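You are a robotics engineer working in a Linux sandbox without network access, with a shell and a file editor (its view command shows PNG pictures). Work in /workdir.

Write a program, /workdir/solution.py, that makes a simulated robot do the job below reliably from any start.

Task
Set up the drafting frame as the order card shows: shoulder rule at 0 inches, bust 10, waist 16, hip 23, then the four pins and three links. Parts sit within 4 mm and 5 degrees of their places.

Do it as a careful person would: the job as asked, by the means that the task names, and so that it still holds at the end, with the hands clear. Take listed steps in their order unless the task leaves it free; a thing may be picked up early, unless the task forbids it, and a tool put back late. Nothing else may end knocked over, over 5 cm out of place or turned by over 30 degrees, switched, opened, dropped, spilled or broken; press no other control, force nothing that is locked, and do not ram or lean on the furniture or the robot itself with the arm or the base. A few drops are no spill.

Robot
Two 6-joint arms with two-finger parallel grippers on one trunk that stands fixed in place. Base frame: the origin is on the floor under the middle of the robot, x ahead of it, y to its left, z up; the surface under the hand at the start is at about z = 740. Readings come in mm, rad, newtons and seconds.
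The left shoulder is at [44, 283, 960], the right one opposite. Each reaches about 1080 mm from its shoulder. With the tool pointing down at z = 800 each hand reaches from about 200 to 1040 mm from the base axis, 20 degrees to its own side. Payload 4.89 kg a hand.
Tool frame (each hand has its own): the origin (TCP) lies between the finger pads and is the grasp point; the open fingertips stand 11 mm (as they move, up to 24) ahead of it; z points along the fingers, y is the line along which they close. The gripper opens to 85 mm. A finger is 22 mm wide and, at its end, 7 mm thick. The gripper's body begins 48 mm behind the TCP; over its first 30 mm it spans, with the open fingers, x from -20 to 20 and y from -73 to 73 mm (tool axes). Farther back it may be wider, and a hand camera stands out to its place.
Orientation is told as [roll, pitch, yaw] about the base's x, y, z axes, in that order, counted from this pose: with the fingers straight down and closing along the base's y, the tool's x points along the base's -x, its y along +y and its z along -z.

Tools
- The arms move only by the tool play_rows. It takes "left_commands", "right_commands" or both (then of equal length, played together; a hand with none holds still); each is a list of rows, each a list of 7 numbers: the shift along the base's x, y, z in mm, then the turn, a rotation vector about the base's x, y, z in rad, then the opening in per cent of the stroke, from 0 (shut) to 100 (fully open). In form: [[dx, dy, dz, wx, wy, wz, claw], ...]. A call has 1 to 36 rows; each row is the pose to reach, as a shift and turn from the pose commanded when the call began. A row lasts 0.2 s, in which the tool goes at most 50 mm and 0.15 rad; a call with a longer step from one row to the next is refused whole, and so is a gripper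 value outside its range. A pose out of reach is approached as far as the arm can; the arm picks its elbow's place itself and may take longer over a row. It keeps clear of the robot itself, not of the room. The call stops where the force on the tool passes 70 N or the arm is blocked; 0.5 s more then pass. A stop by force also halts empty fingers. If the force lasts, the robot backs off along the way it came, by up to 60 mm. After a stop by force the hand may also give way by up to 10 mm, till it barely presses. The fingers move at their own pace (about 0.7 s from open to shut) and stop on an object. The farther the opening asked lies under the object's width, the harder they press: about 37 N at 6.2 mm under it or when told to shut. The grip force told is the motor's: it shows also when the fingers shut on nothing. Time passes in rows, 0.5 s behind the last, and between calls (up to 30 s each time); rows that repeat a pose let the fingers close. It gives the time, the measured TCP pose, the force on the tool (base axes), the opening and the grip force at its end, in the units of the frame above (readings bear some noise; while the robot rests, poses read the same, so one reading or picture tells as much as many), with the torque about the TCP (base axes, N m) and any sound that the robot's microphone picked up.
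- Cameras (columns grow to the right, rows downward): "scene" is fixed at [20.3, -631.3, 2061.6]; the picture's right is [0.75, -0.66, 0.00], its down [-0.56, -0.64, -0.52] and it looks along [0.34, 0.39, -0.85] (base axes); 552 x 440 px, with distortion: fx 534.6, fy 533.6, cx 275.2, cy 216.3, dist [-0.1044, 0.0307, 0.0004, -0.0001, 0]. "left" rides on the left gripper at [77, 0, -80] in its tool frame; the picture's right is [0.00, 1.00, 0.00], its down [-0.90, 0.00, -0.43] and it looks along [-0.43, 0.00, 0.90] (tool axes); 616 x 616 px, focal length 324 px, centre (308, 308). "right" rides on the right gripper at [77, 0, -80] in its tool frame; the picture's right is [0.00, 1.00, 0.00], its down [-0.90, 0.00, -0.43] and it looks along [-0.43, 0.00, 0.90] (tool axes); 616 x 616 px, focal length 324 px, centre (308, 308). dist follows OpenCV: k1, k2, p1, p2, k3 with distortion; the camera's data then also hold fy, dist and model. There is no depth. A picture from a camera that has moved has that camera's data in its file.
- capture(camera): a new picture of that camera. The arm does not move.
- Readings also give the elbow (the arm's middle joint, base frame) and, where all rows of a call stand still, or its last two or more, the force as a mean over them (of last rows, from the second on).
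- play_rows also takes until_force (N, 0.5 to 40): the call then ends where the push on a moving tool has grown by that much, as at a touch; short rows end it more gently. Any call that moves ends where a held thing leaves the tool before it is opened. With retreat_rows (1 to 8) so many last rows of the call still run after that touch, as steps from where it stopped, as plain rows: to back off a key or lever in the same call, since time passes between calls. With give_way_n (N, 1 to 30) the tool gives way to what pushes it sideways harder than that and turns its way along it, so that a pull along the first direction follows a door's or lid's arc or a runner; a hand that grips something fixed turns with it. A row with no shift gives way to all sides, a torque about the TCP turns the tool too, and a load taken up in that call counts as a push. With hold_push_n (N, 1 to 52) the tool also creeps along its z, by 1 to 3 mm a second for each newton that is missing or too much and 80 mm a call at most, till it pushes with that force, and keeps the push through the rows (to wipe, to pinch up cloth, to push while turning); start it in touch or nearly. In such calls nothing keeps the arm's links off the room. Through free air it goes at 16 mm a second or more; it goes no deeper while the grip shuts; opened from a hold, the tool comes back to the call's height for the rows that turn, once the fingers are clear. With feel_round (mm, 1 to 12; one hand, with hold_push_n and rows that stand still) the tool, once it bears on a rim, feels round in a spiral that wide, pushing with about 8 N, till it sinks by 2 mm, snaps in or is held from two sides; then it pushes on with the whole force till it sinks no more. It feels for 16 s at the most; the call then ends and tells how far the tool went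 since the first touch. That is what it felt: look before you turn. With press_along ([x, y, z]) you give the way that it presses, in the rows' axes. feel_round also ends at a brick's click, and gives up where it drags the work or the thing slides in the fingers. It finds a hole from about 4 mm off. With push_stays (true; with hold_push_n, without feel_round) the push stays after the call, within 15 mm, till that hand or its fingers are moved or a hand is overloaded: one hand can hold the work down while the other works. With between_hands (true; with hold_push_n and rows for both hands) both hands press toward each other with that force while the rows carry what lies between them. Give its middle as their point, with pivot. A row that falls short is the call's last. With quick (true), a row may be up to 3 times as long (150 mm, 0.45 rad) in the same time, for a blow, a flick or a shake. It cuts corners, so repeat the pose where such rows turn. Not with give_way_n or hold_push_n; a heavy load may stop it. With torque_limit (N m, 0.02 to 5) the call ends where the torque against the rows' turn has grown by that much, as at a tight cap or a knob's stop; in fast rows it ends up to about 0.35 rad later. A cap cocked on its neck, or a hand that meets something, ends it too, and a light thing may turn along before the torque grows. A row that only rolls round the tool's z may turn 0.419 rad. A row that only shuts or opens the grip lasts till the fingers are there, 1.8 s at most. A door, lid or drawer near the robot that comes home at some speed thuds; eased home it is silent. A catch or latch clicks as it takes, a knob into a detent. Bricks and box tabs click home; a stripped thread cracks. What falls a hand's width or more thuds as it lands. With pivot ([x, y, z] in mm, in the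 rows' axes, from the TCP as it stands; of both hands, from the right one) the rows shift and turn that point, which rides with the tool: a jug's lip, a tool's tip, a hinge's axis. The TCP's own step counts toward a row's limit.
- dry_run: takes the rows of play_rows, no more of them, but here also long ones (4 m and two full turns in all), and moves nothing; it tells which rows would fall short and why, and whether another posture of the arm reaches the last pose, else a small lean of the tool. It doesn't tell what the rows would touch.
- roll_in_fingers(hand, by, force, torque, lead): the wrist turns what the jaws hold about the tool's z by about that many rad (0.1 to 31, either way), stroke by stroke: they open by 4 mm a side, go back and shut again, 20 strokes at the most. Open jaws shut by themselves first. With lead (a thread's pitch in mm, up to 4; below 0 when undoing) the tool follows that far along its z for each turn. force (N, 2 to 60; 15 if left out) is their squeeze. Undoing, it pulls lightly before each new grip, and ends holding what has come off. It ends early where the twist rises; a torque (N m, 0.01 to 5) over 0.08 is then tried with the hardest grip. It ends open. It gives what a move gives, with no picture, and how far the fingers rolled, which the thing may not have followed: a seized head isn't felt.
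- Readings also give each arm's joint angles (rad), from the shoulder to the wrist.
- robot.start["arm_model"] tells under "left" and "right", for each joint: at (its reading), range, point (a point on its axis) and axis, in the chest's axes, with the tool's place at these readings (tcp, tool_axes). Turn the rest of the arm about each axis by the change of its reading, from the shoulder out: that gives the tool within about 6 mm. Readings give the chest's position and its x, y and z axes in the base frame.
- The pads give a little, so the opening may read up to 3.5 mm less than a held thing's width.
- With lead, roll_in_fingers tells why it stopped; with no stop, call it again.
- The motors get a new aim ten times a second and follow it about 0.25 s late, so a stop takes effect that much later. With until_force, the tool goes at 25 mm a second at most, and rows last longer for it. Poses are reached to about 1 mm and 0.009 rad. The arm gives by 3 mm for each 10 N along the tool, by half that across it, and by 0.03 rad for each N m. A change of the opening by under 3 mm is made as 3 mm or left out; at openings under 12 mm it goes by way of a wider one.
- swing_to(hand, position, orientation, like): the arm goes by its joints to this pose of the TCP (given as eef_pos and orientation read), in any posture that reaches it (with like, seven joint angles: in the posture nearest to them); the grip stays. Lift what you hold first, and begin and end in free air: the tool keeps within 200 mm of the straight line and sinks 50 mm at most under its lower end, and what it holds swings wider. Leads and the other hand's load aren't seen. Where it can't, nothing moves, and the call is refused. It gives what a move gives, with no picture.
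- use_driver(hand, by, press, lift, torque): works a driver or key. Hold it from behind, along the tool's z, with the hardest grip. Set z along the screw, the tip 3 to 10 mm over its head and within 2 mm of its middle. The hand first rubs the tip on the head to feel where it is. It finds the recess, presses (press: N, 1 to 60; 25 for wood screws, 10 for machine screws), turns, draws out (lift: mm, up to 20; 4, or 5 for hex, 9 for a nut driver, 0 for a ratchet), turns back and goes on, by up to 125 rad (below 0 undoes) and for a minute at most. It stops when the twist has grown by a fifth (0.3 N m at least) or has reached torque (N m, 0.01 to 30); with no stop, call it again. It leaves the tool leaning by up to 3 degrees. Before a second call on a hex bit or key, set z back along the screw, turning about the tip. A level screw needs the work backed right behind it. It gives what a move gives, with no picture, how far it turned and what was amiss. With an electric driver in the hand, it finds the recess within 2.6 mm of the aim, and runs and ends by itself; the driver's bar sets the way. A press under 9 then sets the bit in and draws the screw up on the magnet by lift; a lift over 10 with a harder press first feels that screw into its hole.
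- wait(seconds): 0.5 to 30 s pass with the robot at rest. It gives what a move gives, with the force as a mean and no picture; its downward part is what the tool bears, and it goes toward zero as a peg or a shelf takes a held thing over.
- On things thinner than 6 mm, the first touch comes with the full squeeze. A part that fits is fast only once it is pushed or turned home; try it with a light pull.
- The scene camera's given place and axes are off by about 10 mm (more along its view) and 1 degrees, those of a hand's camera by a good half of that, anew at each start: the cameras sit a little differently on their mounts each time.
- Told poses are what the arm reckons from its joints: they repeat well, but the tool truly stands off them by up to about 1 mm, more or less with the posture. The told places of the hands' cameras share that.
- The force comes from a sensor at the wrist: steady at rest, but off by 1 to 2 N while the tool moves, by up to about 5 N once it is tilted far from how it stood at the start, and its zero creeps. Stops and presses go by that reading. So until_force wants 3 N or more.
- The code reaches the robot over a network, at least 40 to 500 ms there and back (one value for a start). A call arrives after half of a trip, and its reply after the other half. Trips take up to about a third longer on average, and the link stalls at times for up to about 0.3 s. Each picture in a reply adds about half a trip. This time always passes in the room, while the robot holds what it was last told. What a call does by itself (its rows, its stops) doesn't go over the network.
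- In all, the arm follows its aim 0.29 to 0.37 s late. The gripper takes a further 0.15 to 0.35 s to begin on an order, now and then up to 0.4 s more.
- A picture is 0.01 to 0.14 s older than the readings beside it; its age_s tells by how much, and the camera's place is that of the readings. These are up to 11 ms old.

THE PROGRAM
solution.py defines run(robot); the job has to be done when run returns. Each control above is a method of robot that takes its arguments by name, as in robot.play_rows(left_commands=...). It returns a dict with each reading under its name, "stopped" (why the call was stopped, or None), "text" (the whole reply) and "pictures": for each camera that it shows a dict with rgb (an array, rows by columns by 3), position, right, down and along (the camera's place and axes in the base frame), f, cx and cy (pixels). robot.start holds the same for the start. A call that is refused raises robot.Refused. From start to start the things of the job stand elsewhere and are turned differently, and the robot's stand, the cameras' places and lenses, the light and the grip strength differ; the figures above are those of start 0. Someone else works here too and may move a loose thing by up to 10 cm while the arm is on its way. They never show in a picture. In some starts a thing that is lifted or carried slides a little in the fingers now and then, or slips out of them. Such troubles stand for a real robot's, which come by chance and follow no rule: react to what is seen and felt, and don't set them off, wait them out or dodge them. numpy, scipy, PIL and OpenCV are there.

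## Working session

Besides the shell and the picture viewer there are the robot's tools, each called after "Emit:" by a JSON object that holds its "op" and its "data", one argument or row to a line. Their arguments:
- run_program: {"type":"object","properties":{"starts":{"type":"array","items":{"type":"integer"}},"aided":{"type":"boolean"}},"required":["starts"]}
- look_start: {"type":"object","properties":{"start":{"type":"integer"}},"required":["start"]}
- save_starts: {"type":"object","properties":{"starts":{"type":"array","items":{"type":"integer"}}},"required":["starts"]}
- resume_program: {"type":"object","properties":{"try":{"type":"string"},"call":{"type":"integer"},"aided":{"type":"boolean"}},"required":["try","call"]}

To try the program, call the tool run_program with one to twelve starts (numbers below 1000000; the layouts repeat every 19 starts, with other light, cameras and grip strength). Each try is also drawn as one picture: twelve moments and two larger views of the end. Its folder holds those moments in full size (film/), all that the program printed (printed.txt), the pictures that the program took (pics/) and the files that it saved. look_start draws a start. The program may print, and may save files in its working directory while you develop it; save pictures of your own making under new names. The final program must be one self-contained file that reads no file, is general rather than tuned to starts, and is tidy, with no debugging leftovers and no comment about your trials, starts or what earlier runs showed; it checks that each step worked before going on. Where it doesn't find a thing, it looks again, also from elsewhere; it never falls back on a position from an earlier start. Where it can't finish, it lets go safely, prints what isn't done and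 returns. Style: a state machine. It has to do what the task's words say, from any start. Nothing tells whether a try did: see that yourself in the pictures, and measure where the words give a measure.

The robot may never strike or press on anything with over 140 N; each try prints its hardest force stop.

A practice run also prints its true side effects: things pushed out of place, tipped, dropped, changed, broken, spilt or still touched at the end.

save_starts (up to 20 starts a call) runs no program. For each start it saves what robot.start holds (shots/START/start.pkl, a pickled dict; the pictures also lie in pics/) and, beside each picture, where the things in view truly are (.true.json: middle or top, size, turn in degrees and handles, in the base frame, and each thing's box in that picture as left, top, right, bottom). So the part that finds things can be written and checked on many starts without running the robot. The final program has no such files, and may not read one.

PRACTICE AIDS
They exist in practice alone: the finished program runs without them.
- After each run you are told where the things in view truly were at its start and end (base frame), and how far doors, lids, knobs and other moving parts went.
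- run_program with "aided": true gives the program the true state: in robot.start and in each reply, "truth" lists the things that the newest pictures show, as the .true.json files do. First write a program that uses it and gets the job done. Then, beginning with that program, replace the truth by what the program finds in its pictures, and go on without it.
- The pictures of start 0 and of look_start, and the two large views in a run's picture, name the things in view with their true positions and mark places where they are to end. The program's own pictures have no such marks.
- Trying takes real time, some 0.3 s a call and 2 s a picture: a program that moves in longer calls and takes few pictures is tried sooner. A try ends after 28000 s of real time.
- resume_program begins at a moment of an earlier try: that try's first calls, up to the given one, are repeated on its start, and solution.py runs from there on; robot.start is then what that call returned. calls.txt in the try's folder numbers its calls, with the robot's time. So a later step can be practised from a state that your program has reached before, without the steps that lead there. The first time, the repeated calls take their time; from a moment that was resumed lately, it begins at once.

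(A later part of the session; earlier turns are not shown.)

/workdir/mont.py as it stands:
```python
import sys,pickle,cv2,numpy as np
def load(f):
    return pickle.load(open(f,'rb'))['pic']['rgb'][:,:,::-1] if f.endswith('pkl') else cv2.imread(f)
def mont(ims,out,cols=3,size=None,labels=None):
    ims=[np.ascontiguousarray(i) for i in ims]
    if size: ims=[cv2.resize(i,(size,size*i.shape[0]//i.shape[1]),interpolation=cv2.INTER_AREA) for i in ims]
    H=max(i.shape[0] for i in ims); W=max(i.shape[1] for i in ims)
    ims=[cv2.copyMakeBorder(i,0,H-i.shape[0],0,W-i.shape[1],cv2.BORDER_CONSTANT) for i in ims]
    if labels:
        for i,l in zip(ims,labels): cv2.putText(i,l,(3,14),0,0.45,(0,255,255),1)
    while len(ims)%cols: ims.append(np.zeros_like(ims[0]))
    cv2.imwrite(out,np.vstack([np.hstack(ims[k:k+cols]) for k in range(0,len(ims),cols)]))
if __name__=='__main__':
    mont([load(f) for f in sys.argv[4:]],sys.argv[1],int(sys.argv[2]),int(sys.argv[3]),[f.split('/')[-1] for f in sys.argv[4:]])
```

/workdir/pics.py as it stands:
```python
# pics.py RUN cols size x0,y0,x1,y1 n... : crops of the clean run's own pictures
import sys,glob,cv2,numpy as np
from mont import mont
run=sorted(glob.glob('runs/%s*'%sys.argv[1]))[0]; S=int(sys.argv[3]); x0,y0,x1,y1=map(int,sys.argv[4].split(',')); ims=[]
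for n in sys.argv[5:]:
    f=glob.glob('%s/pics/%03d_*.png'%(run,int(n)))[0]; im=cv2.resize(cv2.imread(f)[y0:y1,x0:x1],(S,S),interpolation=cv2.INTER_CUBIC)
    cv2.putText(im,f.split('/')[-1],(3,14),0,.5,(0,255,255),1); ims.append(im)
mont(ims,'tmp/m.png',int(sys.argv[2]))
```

```bash
cd /workdir; cat src/a_geometry.py src/c_arm.py; cat dev.py; cat stress.py; cat tmp/params.py
```

```text
"""Set up the drafting frame: four rules on their studs, four pins, three links.

Lengths are in mm and angles in rad.  A pose is a 4 x 4 matrix in the base frame.
The board's own x runs along the rules, away from the robot; its y runs to the left.
"""
import contextlib
import copy
import functools
import itertools
from collections import namedtuple
from enum import Enum, auto

import cv2
import numpy as np
from scipy.optimize import least_squares, linprog
from scipy.spatial.transform import Rotation

INCH = 25.4
DEGREE = np.pi / 180

# The order card: each rule's inch mark on the board and the hole that takes its pin,
# then the links with the rules that they join and the layer in which they lie.
RULE_INCHES = {"shoulder": 0, "bust": 10, "waist": 16, "hip": 23}
RULE_HOLES = {"shoulder": 7, "bust": 9, "waist": 7, "hip": 10}
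LINK_ORDER = (("long", "shoulder", "bust", 0), ("medium", "waist", "hip", 0),
              ("short", "bust", "waist", 1))

NOMINAL_TABLE = 740.0
TABLE_FRONT = -225.0
BOARD_SIZE = (355.0, 665.0, 14.0)
CLOTH_X, CLOTH_Y = (-95.4, 174.5), (-325.5, 314.6)
SCALE_X, SCALE_Y = (-175.5, -157.4), (-304.8, 304.8)
STUD_X, STUD_HEIGHT = (-146.4, -108.3), 15.0
RULE_SIZE = (327.0, 32.0, 10.0)
RULE_STUD_HOLES = (-153.8, -115.7)
RULE_PIN_HOLES = {n: -103.0 + n * INCH for n in range(5, 11)}
HOLE_RADIUS = 3.2
LINK_WIDTH, LINK_HEIGHT, LINK_OVERHANG, LINK_SEAT = 20.0, 9.0, 14.0, 4.0
PIN_SHORT, PIN_COLLAR, PIN_LONG, PIN_RADIUS, PIN_SHAFT = 14.5, 5.5, 28.5, 8.0, 6.0
RULE_TRAY_SIZE, LINK_TRAY_SIZE = (350.0, 230.0, 12.0), (310.0, 190.0, 16.0)
CARD_FOOT_X, CARD_LEAN, CARD_HALF_WIDTH = (195.0, 240.0), 25 * DEGREE, 270.0
LINK_TRAY_HOLES = [(x, -68.0) for x in (-120.0, -60.0, 0.0, 60.0)]
PIN_PLACES = {name: RULE_PIN_HOLES[hole] for name, hole in RULE_HOLES.items()}


# ------------------------------------------------------------------ poses

def shift(x=0.0, y=0.0, z=0.0):
    pose = np.eye(4)
    pose[:3, 3] = x, y, z
    return pose


def twist(step):
    """The pose made of a shift and a rotation vector."""
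    pose = shift(*step[:3])
    pose[:3, :3] = cv2.Rodrigues(np.array(step[3:], float))[0]
    return pose


def spin(axis, angle):
    return twist([0, 0, 0] + [angle * (axis == name) for name in "xyz"])


def inverse(pose):
    return np.linalg.inv(pose)


def moved(pose, points):
    return np.asarray(points, float) @ pose[:3, :3].T + pose[:3, 3]


def place_of(pose):
    return pose[:3, 3].copy()


def placed_at(pose, point):
    """The same orientation at another place."""
    pose = pose.copy()
    pose[:3, 3] = point
    return pose


def raised(pose, height):
    return shift(z=height) @ pose


def turn_between(first, second):
    return Rotation.from_matrix(second[:3, :3] @ first[:3, :3].T).as_rotvec()


def blend(first, second, share):
    turn = twist([0, 0, 0, *(share * turn_between(first, second))])
    return placed_at(turn @ first, (1 - share) * place_of(first) + share * place_of(second))


def heading(pose):
    return np.arctan2(pose[1, 0], pose[0, 0])


def levelled(pose):
    return shift(*place_of(pose)) @ spin("z", heading(pose))


def wrapped(angle):
    return (angle + np.pi) % (2 * np.pi) - np.pi


def unit(vectors):
    return vectors / np.maximum(np.linalg.norm(vectors, axis=-1, keepdims=True), 1e-9)


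def distance(first, second):
    return float(np.linalg.norm(place_of(first) - place_of(second)))


def ramp(value, zero, one):
    return np.clip((value - zero) / (one - zero), 0, 1)


def station_y(inches):
    return (11.5 - inches) * INCH


Box = namedtuple("Box", "pose half")
CORNERS = np.array(list(itertools.product((-1, 1), repeat=3)))


def depth_outside(boxes, points, wider=0.0):
    """How far each point lies outside the nearest box (below 0 inside one)."""
    least = np.full(len(points), 1e3)
    for box in boxes:
        local = (points - box.pose[:3, 3]) @ box.pose[:3, :3]
        grown = box.half + wider * (np.abs(box.pose[2, :3]) < 0.7)
        least = np.minimum(least, (np.abs(local) - grown).max(axis=1))
    return least


def hidden_by(boxes, eye, points):
    """Which points cannot be seen from the eye because a box is in between."""
    ends = points - 1.5 * unit(points - eye)
    hidden = np.zeros(len(points), bool)
    for box in boxes:
        back = inverse(box.pose)
        start = moved(back, eye)
        way = moved(back, ends) - start
        way[np.abs(way) < 1e-9] = 1e-9
        low, high = (-box.half - start) / way, (box.half - start) / way
        enter, leave = np.minimum(low, high).max(axis=1), np.maximum(low, high).min(axis=1)
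        hidden |= (enter < leave) & (enter < 1) & (leave > 0)
    return hidden


# ------------------------------------------------------------------ the hand

DOWN = np.diag([-1.0, 1.0, -1.0, 1.0])
CAMERA_MOUNT = shift(76.8, 0, -80.5) @ spin("y", -25.5 * DEGREE) @ spin("z", np.pi / 2)
FULL_GAP = 85.0
PAD_HALF = 11.0


def pointing_down(yaw=0.0, lean=0.0):
    """A tool orientation; with a lean above 0 the fingers point away from the camera."""
    return spin("z", yaw) @ spin("y", -lean) @ DOWN


def fingertip(gap):
    """How far the fingertips stand ahead of the TCP."""
    return float(np.interp(gap, (0, 16, 32, 51, 68, 85), (23.7, 24.0, 23.3, 21.0, 17.0, 10.8)))


def frustum(front, back):
    """The corners of a solid between two rectangles, each (x from, x to, y from, y to, z)."""
    return np.array([[[(x, y, face[4]) for y in face[2:4]] for x in face[:2]]
                     for face in (front, back)], float)


def hand_solids(gap):
    """The hand as convex solids in the tool frame, each with the room that it should keep."""
    tip, pad = fingertip(gap), gap / 2
    elbow_y, elbow_z = np.interp(gap, (0, 32, 85), (61, 67, 68)), np.interp(gap, (0, 32, 85), (-62, -72, -90))
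    finger = [
        (frustum((-11, 11, pad, pad + 7, tip), (-11, 11, pad, pad + 7, tip - 38)), 0.8),
        (frustum((-11, 11, pad + 7, pad + 12, tip - 6), (-11, 11, pad + 7, pad + 14, tip - 40)), 1.0),
        (frustum((-15, 15, pad + 1, pad + 20, tip - 36), (-16, 16, pad + 1, pad + 33, tip - 46)), 3.0),
        (frustum((-19, 19, pad + 1, pad + 33, tip - 46), (-19, 19, 5, elbow_y, elbow_z)), 4.0),
    ]
    body = [
        (frustum((-19, 19, -22, 22, -46), (-19, 19, -42, 42, -85)), 4.0),
        (frustum((-38, 38, -16, 16, -100), (-42, 42, -18, 18, -290)), 5.0),
        (frustum((-16, 16, -38, 38, -100), (-18, 18, -42, 42, -290)), 5.0),
        (frustum((-55, -30, -20, 20, -80), (-55, -30, -20, 20, -120)), 5.0),
        (frustum((62, 92, -18, 18, -82), (62, 100, -18, 18, -114)), 6.0),
    ]
    return finger + [(corners * (1, -1, 1), room) for corners, room in finger] + body


def surface_points(corners, spacing):
    """Points all over the faces of an eight-cornered solid."""
    points, on_face = corners, np.zeros((1, 1, 1), bool)
    for axis in range(3):
        first, last = np.take(points, [0], axis), np.take(points, [1], axis)
        count = int(np.linalg.norm(last - first, axis=-1).max() / spacing) + 2
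        share = np.linspace(0, 1, count).reshape([-1 if k == axis else 1 for k in range(4)])
        points = first + share * (last - first)
        on_face = on_face | (share[..., 0] % 1 == 0)
    return points[on_face]


@functools.lru_cache(maxsize=None)
def hand_points(gap):
    """Points on the hand in the tool frame, and the room that each should keep."""
    groups = [(surface_points(corners, 6.0 if room < 2 else 13.0), room)
              for corners, room in hand_solids(gap)]
    return (np.vstack([points for points, _ in groups]),
            np.concatenate([np.full(len(points), room) for points, room in groups]))


# ------------------------------------------------------------------ the arms

class Arm:
    """One arm: its reach, its moves and its camera."""

    def __init__(self, robot, side):
        self.robot, self.side = robot, side
        self.sign = 1 if side == "left" else -1
        self.reading = robot.start
        self.opening = FULL_GAP
        self.correction = np.eye(4)
        self.board = None
        self.offset = np.zeros(3)
        self.aim = self.told_pose()
        model = robot.start["arm_model"][side]
        points = np.array(model["point"]) + robot.start["chest position"]
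        across = np.array(model["axis"][1])

        def span(first, second):
            way = points[second] - points[first]
            return np.linalg.norm(way - across * (way @ across))

        self.base = points[0]
        self.sideways = (points[5] - points[0]) @ across
        self.upper_arm, self.forearm = span(1, 3), span(3, 4)
        self.wrist = abs((points[6] - points[5]) @ model["axis"][5])
        self.tool_length = 100 + np.linalg.norm(np.array(model["tcp"]) - model["point"][6])

    # What the arm reads

    def told_pose(self):
        pose = shift(*self.reading[self.side + "_eef_pos"])
        pose[:3, :3] = Rotation.from_euler("xyz", self.reading[self.side + "_orientation"]).as_matrix()
        return pose @ DOWN

    def pose(self):
        """The tool's pose in the frame in which this arm's pictures are measured."""
        return shift(*self.offset) @ self.told_pose()

    def commanded(self):
        return shift(*self.offset) @ self.aim

    def gap(self):
        return self.reading[self.side + "_finger_gap"]

    def look(self):
        """Take a picture.  The told places of tool and camera are averaged against their noise."""
        view = View(self.robot.capture(camera=self.side)["pictures"][self.side], self.gap())
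        self.offset = (place_of(view.tool) - place_of(self.told_pose())) / 2
        view.told[:3, 3] -= self.offset
        view.remount(self.correction)
        return view

    # What the arm can reach

    def posture(self, pose):
        """The reach to spare (mm), the last joint's angle, the wrist's height and its skew."""
        along = pose[:3, 2]
        wrist = place_of(pose) - self.tool_length * along
        out = wrist - self.base
        azimuth = (np.arctan2(out[1], out[0])
                   - np.arcsin(np.clip(self.sideways / np.hypot(*out[:2]), -1, 1)))
        across = np.array([-np.sin(azimuth), np.cos(azimuth), 0])
        link = unit(np.cross(along, across))
        out = out - self.wrist * link - self.sideways * across
        roll = np.arctan2(np.cross(link, -pose[:3, 0]) @ -along, link @ -pose[:3, 0])
        spare = min(self.upper_arm + self.forearm - np.linalg.norm(out), np.cross(out, across)[2] - 160)
        return spare, roll, self.base[2] + out[2], abs(along @ across)

    def spare_reach(self, pose):
        """The least margin at a pose (about mm): to the reach, the wrist's stops, the table and the other arm."""
        spare, roll, height, skew = self.posture(pose)
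        x, y, _ = moved(pose, (0, 0, -self.tool_length))
        return min(spare, 300 * (2.92 - abs(roll)), 600 * (0.94 - skew),
                   height - NOMINAL_TABLE - 119, 0.75 * x + self.sign * y - 24)

    def yaw_and_tilt(self, pose):
        """An orientation as a tilt (rotation vector) after a yaw within the last joint's range."""
        axis = np.cross([0, 0, -1], pose[:3, 2])
        tilt = unit(axis) * np.arccos(np.clip(-pose[2, 2], -1, 1))
        yaw = heading(twist([0, 0, 0, *-tilt]) @ pose @ DOWN)
        out = place_of(pose) - self.base
        near = np.arctan2(out[1], out[0]) + self.posture(pose)[1]
        return near + wrapped(yaw - near), tilt

    # Moving

    def play(self, poses, **options):
        """Go through poses, one a row.  Returns why the arm stopped early, or None."""
        poses = [shift(*-self.offset) @ pose for pose in poses]
        while poses:
            rows, turned = [], 0.0
            for before, pose in zip([self.aim] + poses, poses[:36]):
                turned += np.linalg.norm(turn_between(before, pose))
                if turned < 2.9:
                    rows.append([*(place_of(pose) - place_of(self.aim)), *turn_between(self.aim, pose),
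                                 100 * self.opening / FULL_GAP])
            self.reading = self.robot.play_rows(**{self.side + "_commands": np.array(rows).tolist()}, **options)
            way, poses = [self.aim] + poses[:len(rows)], poses[len(rows):]
            here = self.told_pose()
            self.aim = way[-1]
            if self.reading["stopped"] or distance(self.aim, here) > 8:
                stages = [blend(a, b, share) for a, b in zip(way, way[1:]) for share in np.linspace(0, 1, 11)]
                self.aim = min(stages, key=lambda stage: distance(stage, here)
                               + 100 * np.linalg.norm(turn_between(stage, here)))
                if distance(self.aim, here) > 2:
                    self.aim = placed_at(self.aim, place_of(here))
                return self.reading["stopped"] or "fell short"
        return None

    def follow(self, way, speed=45.0, turn_speed=0.13, **options):
        """Go along a list of poses at a speed (mm and rad a row), easing in and out."""
        way = [self.commanded()] + list(way)
        rows = np.cumsum([0] + [max(distance(a, b) / speed, np.linalg.norm(turn_between(a, b)) / turn_speed, 1e-6)
                                for a, b in zip(way, way[1:])])
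        count = int(np.ceil(rows[-1])) + (rows[-1] > 2)
        pace = np.ones(count)
        if rows[-1] > 2:
            pace[[0, -1]] = 0.5
        stops = np.interp(pace.cumsum() / pace.sum() * rows[-1], rows, np.arange(len(way)))
        index = np.minimum(stops.astype(int), len(way) - 2)
        return self.play([blend(way[i], way[i + 1], stop - i) for i, stop in zip(index, stops)], **options)

    def go(self, pose, speed=45.0, **options):
        return self.follow([pose], speed, **options)

    def feel(self, pose, force):
        """Go slowly toward a pose until the push grows by a force.  True if it touched."""
        return bool(self.go(pose, speed=4.0, until_force=force))

    def trim(self):
        """In free air: take part of the difference between aim and reading as lasting."""
        self.aim = blend(self.aim, self.told_pose(), 0.35)

    def settle(self, pose, points, tolerance):
        """Bring points of the tool frame to their level places at a pose, in spite of joint friction.

        Returns why the arm stopped early, or None.
        """
        stopped = self.go(pose, speed=10.0)
        for attempt in range(4):
            error = np.linalg.norm((moved(self.pose(), points) - moved(pose, points))[:, :2], axis=1).max()
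            if stopped or error < tolerance * (1 + 0.2 * attempt):
                break
            self.trim()
            loosened = raised(pose, 4) @ twist([1, 1, 0, *(0.012 * (-1) ** attempt * np.ones(3))])
            stopped = self.play([loosened, loosened, pose])
        return stopped

    def set_gap(self, gap):
        if abs(gap - self.opening) > 0.5:
            self.opening = gap
            self.play([self.commanded()] * 2)

    def view_pose(self, target, range_, yaw=0.0, lean=-10 * DEGREE, roll=0.0, above=15 * DEGREE):
        """A reachable pose that shows a target at a range, so far above the picture's middle."""
        out = unit((np.asarray(target) - self.base) * (1, 1, 0))
        for nearer, stretch in itertools.product((1.0, 0.8), np.arange(0, 46, 7.5) * DEGREE):
            tool = (twist([0, 0, 0, *(stretch * np.cross(out, [0, 0, 1]))])
                    @ pointing_down(yaw, lean) @ spin("x", roll))
            sight = moved(CAMERA_MOUNT, nearer * range_ * np.array([0, -np.sin(above), np.cos(above)]))
            tool = placed_at(tool, target - moved(tool, sight))
            if self.spare_reach(tool) > 15:
                return tool
        return None



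# ======================= DEV HOOKS
import pickle, time, os, traceback
np.set_printoptions(suppress=True, linewidth=220, precision=2)
def pp(p): return 'None' if p is None else '%s r%s' % (np.round(p[:3,3],1), np.round(Rotation.from_matrix(p[:3,:3]).as_euler('xyz',degrees=True),1))
DEV = dict(n=0, truth=None, fits=[], job=None, stop=None)
_look = Arm.look
def look(self):
    robot = self.robot
    class R:
        def capture(s, camera):
            r = robot.capture(camera=camera); DEV['truth'] = r.get('truth'); DEV['pic'] = r['pictures'][camera]; return r
    self.robot = R()
    try: v = _look(self)
    finally: self.robot = robot
    DEV['n'] += 1; v.n = DEV['n']; job = DEV['job']
    pic = {k: x for k, x in DEV['pic'].items() if k != 'rgb'}
    pic['jpg'] = cv2.imencode('.png', DEV['pic']['rgb'])[1]
    pickle.dump(dict(pic=pic, told=v.told, corr=self.correction, gap=v.gap, tool=self.pose(), truth=DEV['truth'], side=self.side, state=DEV.get('state'),
                     step=job.step and job.step.name, held=job.held, part=job.part and job.part.name, target=job.target,
                     things=[(t.name, t.pose, t.placed) for t in job.bench.things()]), open('v%03d.pkl' % v.n, 'wb'))
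    print('   [view %d %s]' % (v.n, self.side))
    return v
Arm.look = look
_play = Arm.play
def play(self, poses, **o):
    r = _play(self, poses, **o)
    e = inverse(self.commanded()) @ self.pose()
    if r or o or DEV.get('state') in ('ALIGN', 'LOWER', 'GRASP', 'PRESS', 'NUDGE'):
        print('    play n=%d %s -> %s t=%.0f tcp %s err %s %s F %s gap %.1f' % (len(poses), o or '', r, self.reading['t'], np.round(place_of(self.pose()), 1), np.round(place_of(self.pose()) - place_of(poses[-1]), 1),
              np.round(1000 * turn_between(poses[-1], self.pose())), np.array(self.reading[self.side + '_contact_force']), self.gap()))
    return r
Arm.play = play
def fs(F): return ' '.join('%s:%d/%.2f' % (n, F.seen(n), F.support(n)) for n in np.unique(F.names))
_fit = fit
def fit(shape, views, *a, **k):
    F = _fit(shape, views, *a, **k); DEV['fits'].append((shape, views, F)); return F
def truth_of(name, near):
    key = {'pin': 'width pin', 'board': 'drafting board', 'rule tray': 'rule board', 'link tray': 'link board'}.get(name, name)
    c = [t for t in DEV['truth'] or [] if key in t['name']]
    if not c or near is None: return ''
    t = min(c, key=lambda t: np.linalg.norm(np.array(t['centre']) - near[:3, 3]))
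    return 'TRUE %s turn %s tilt %s' % (t['centre'], t.get('yaw'), t.get('tilt'))
def wrap(cls, name, after):
    f = getattr(cls, name)
    def g(self, *a, **k):
        DEV['fits'] = []; t = time.process_time(); r = 'EXC'
        try:
            r = f(self, *a, **k); return r
        finally:
            try: after(self, r, time.process_time() - t, *a)
            except Exception: traceback.print_exc()
    setattr(cls, name, g)
def best(): return DEV['fits'][0][2]
wrap(Job, 'measure_held', lambda s, r, t, v, *a: print('    held', r or '', pp(inverse(s.move.grip.pose) @ inverse(s.held) if 0 else s.move.grip.pose @ s.held), '| world', pp(s.arm.pose() @ s.held), '|', DEV['fits'] and fs(best()), DEV['fits'] and '%d/%.2f' % (len(DEV['fits']), max(s.part.shape.evidence(x[2]) for x in DEV['fits'])), truth_of(s.part.name, s.arm.pose() @ s.held)))
wrap(Job, 'site_in', lambda s, r, t, v, part, site, p: DEV['fits'] and print('    site', 'EXC' if isinstance(r, str) else pp(inverse(p) @ r), fs(best())))
_misfit = misfit
def misfit(part, a, b):
    r = _misfit(part, a, b); print('    misfit', np.round(r, 2), pp(inverse(b) @ a)); return r
wrap(Job, 'note_skew', lambda s, r, t, n, v: print('    skew', n, '%.1f' % s.skew(n)))
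def upd(s, r, t, *a):
    print('    update %.1fs' % t)
    for x in s.things():
        if x.pose is not None and not x.placed and x.kind != 'fixture': print('      ', x.name, pp(x.pose), x.pose[:3, 2] if x.kind == 'pin' else '', truth_of(x.name, x.pose))
wrap(Bench, 'update_slabs', upd); wrap(Bench, 'update_pins', upd)
wrap(Planner, 'plan', lambda s, r, t, part, *a: print('    plan %.1fs' % t, part.name, r if r is None or isinstance(r, str) else 'cost %.1f %s grip %s gap %d pick %s place %s entry %s' % (r.cost, r.arm.side, pp(r.grip.pose), r.grip.gap, pp(r.pick), pp(r.place), r.site.entry)))
wrap(Planner, 'nudge', lambda s, r, t, part, *a: print('nudge: %s' % part.name, r if r is None or isinstance(r, str) else '%s tip %s by %s' % (r[0].side, np.round(place_of(r[1][0]) - place_of(part.pose) - (0, 0, 23.7)), np.round(place_of(r[1][-1]) - place_of(r[1][0]))), pp(part.pose), '%.1fs' % t))
_calibrate = calibrate
def calibrate(v, s):
    r = _calibrate(v, s); print('    calib', len(v), pp(r[0]), r[1:]); return r
wrap(Bench, 'find_board', lambda s, r, t, *a: print('    board', pp(r), truth_of('board', r)))
_refit = Bench.refit
def refit(self, part, views, *a, **k):
    F = _refit(self, part, views, *a, **k)
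    if DEV.get('state') in ('APPROACH', 'VERIFY', 'INSPECT', 'STRAIGHTEN'): print('    refit', part.name, pp(F.pose), fs(F), truth_of(part.name, F.pose))
    return F
Bench.refit = refit
for st in State:
    if hasattr(Job, st.name.lower()):
        def mk(st, f):
            def g(self):
                DEV['state'] = st.name
                print('%s %s t=%.0f' % (st.name, self.step.name if self.step and st is not State.CHOOSE else '', self.arm.reading['t']))
                try: return f(self)
                except (Mishap, self.robot.Refused): raise
                except Exception: print(traceback.format_exc()); raise
            return g
        setattr(Job, st.name.lower(), mk(st, getattr(Job, st.name.lower())))
def run(robot):
    import contextlib, re
    t = time.time()
    with open('log.txt', 'w', buffering=1) as f, contextlib.redirect_stdout(f):
        DEV['job'] = job = Job(robot)
        try: job.run()
        except Exception: print(traceback.format_exc())
        print('real', time.time() - t, 'cpu', time.process_time())
    for line in open('log.txt'):
        if re.match(r'[a-z][a-z ]*: |Not done|The |Traceback|\w*Error', line): print(re.sub(r'stopped in row \d+ |; the commanded.*', '', line.strip())[:90])

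# ======================= STRESS: drop parts on purpose to practise the recovery
SP = dict(rule=0.0, pin=0.0, link=0.0)
_carry = Job.carry
def carry(self):
    rng = DEV.setdefault('rng', np.random.default_rng(int(abs(self.bench.board.pose[0, 3]) * 1000) + SEED))
    n = DEV.setdefault('drops', {})
    if n.get(self.step.name, 0) >= MAXD or rng.random() > SP[self.part.kind] or distance(self.move.pick, self.move.place) < 60:
        return _carry(self)
    n[self.step.name] = n.get(self.step.name, 0) + 1
    self.target = self.move.place
    goal = raised(self.tool_at_target(), self.move.site.entry + HOVER + 4)
    way = self.planner.route(self.arm, goal, self.part, self.held)
    if way is None: raise Mishap('no free way')
    ys = np.array([moved(inverse(self.bench.board.pose), place_of(t @ self.held))[1] for t in way])
    w = np.ones(len(way))
    for y in [station_y(i) for i in RULE_INCHES.values()] + [-345, 345]: w += BIAS * (np.abs(ys - y) < 28)
    w[-1] = 0
    k = rng.choice(len(way), p=w / w.sum())
    print('drop: %s at y %.0f' % (self.step.name, ys[k]))
    self.check(self.arm.follow(way[:k + 1], 28.0, 0.1))
    self.arm.opening = self.move.grip.width + 14
    self.arm.play([way[k], way[k], way[min(k + 1, len(way) - 1)], way[min(k + 1, len(way) - 1)]])
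    self.step.last_seen, self.held, self.move = place_of(way[k] @ self.held), None, None
    self.step.mishaps -= 1
    raise Mishap('DROPPED')
Job.carry = carry

SP.update(rule=0.35, pin=0.35, link=0.35); SEED=1; MAXD=2; BIAS=0.7
```

```bash
cd /workdir; ls runs/026_start211/pics | grep png | sed -n '95,140p' | tr '\n' ' '; python3 pics.py 026_start211 4 400 108,150,508,550 203 208 211 213 215 217 219 240 242 247 249 252 254 256 258 268
```

```text
279_right.png 281_right.png 283_right.png 285_right.png 287_right.png 289_right.png 291_right.png 293_right.png 296_right.png 298_right.png 300_right.png 302_right.png 304_right.png 306_right.png 308_right.png 312_left.png 314_left.png 316_left.png 318_left.png 320_left.png 322_left.png 324_left.png 326_left.png 329_left.png 331_left.png 333_left.png 335_left.png 339_right.png 341_right.png 343_right.png 345_right.png 347_right.png 350_right.png 352_right.png 354_right.png 356_right.png 358_right.png 360_right.png 362_right.png 364_right.png 366_right.png 368_right.png 370_right.png 373_right.png 375_right.png 377_right.png 
```

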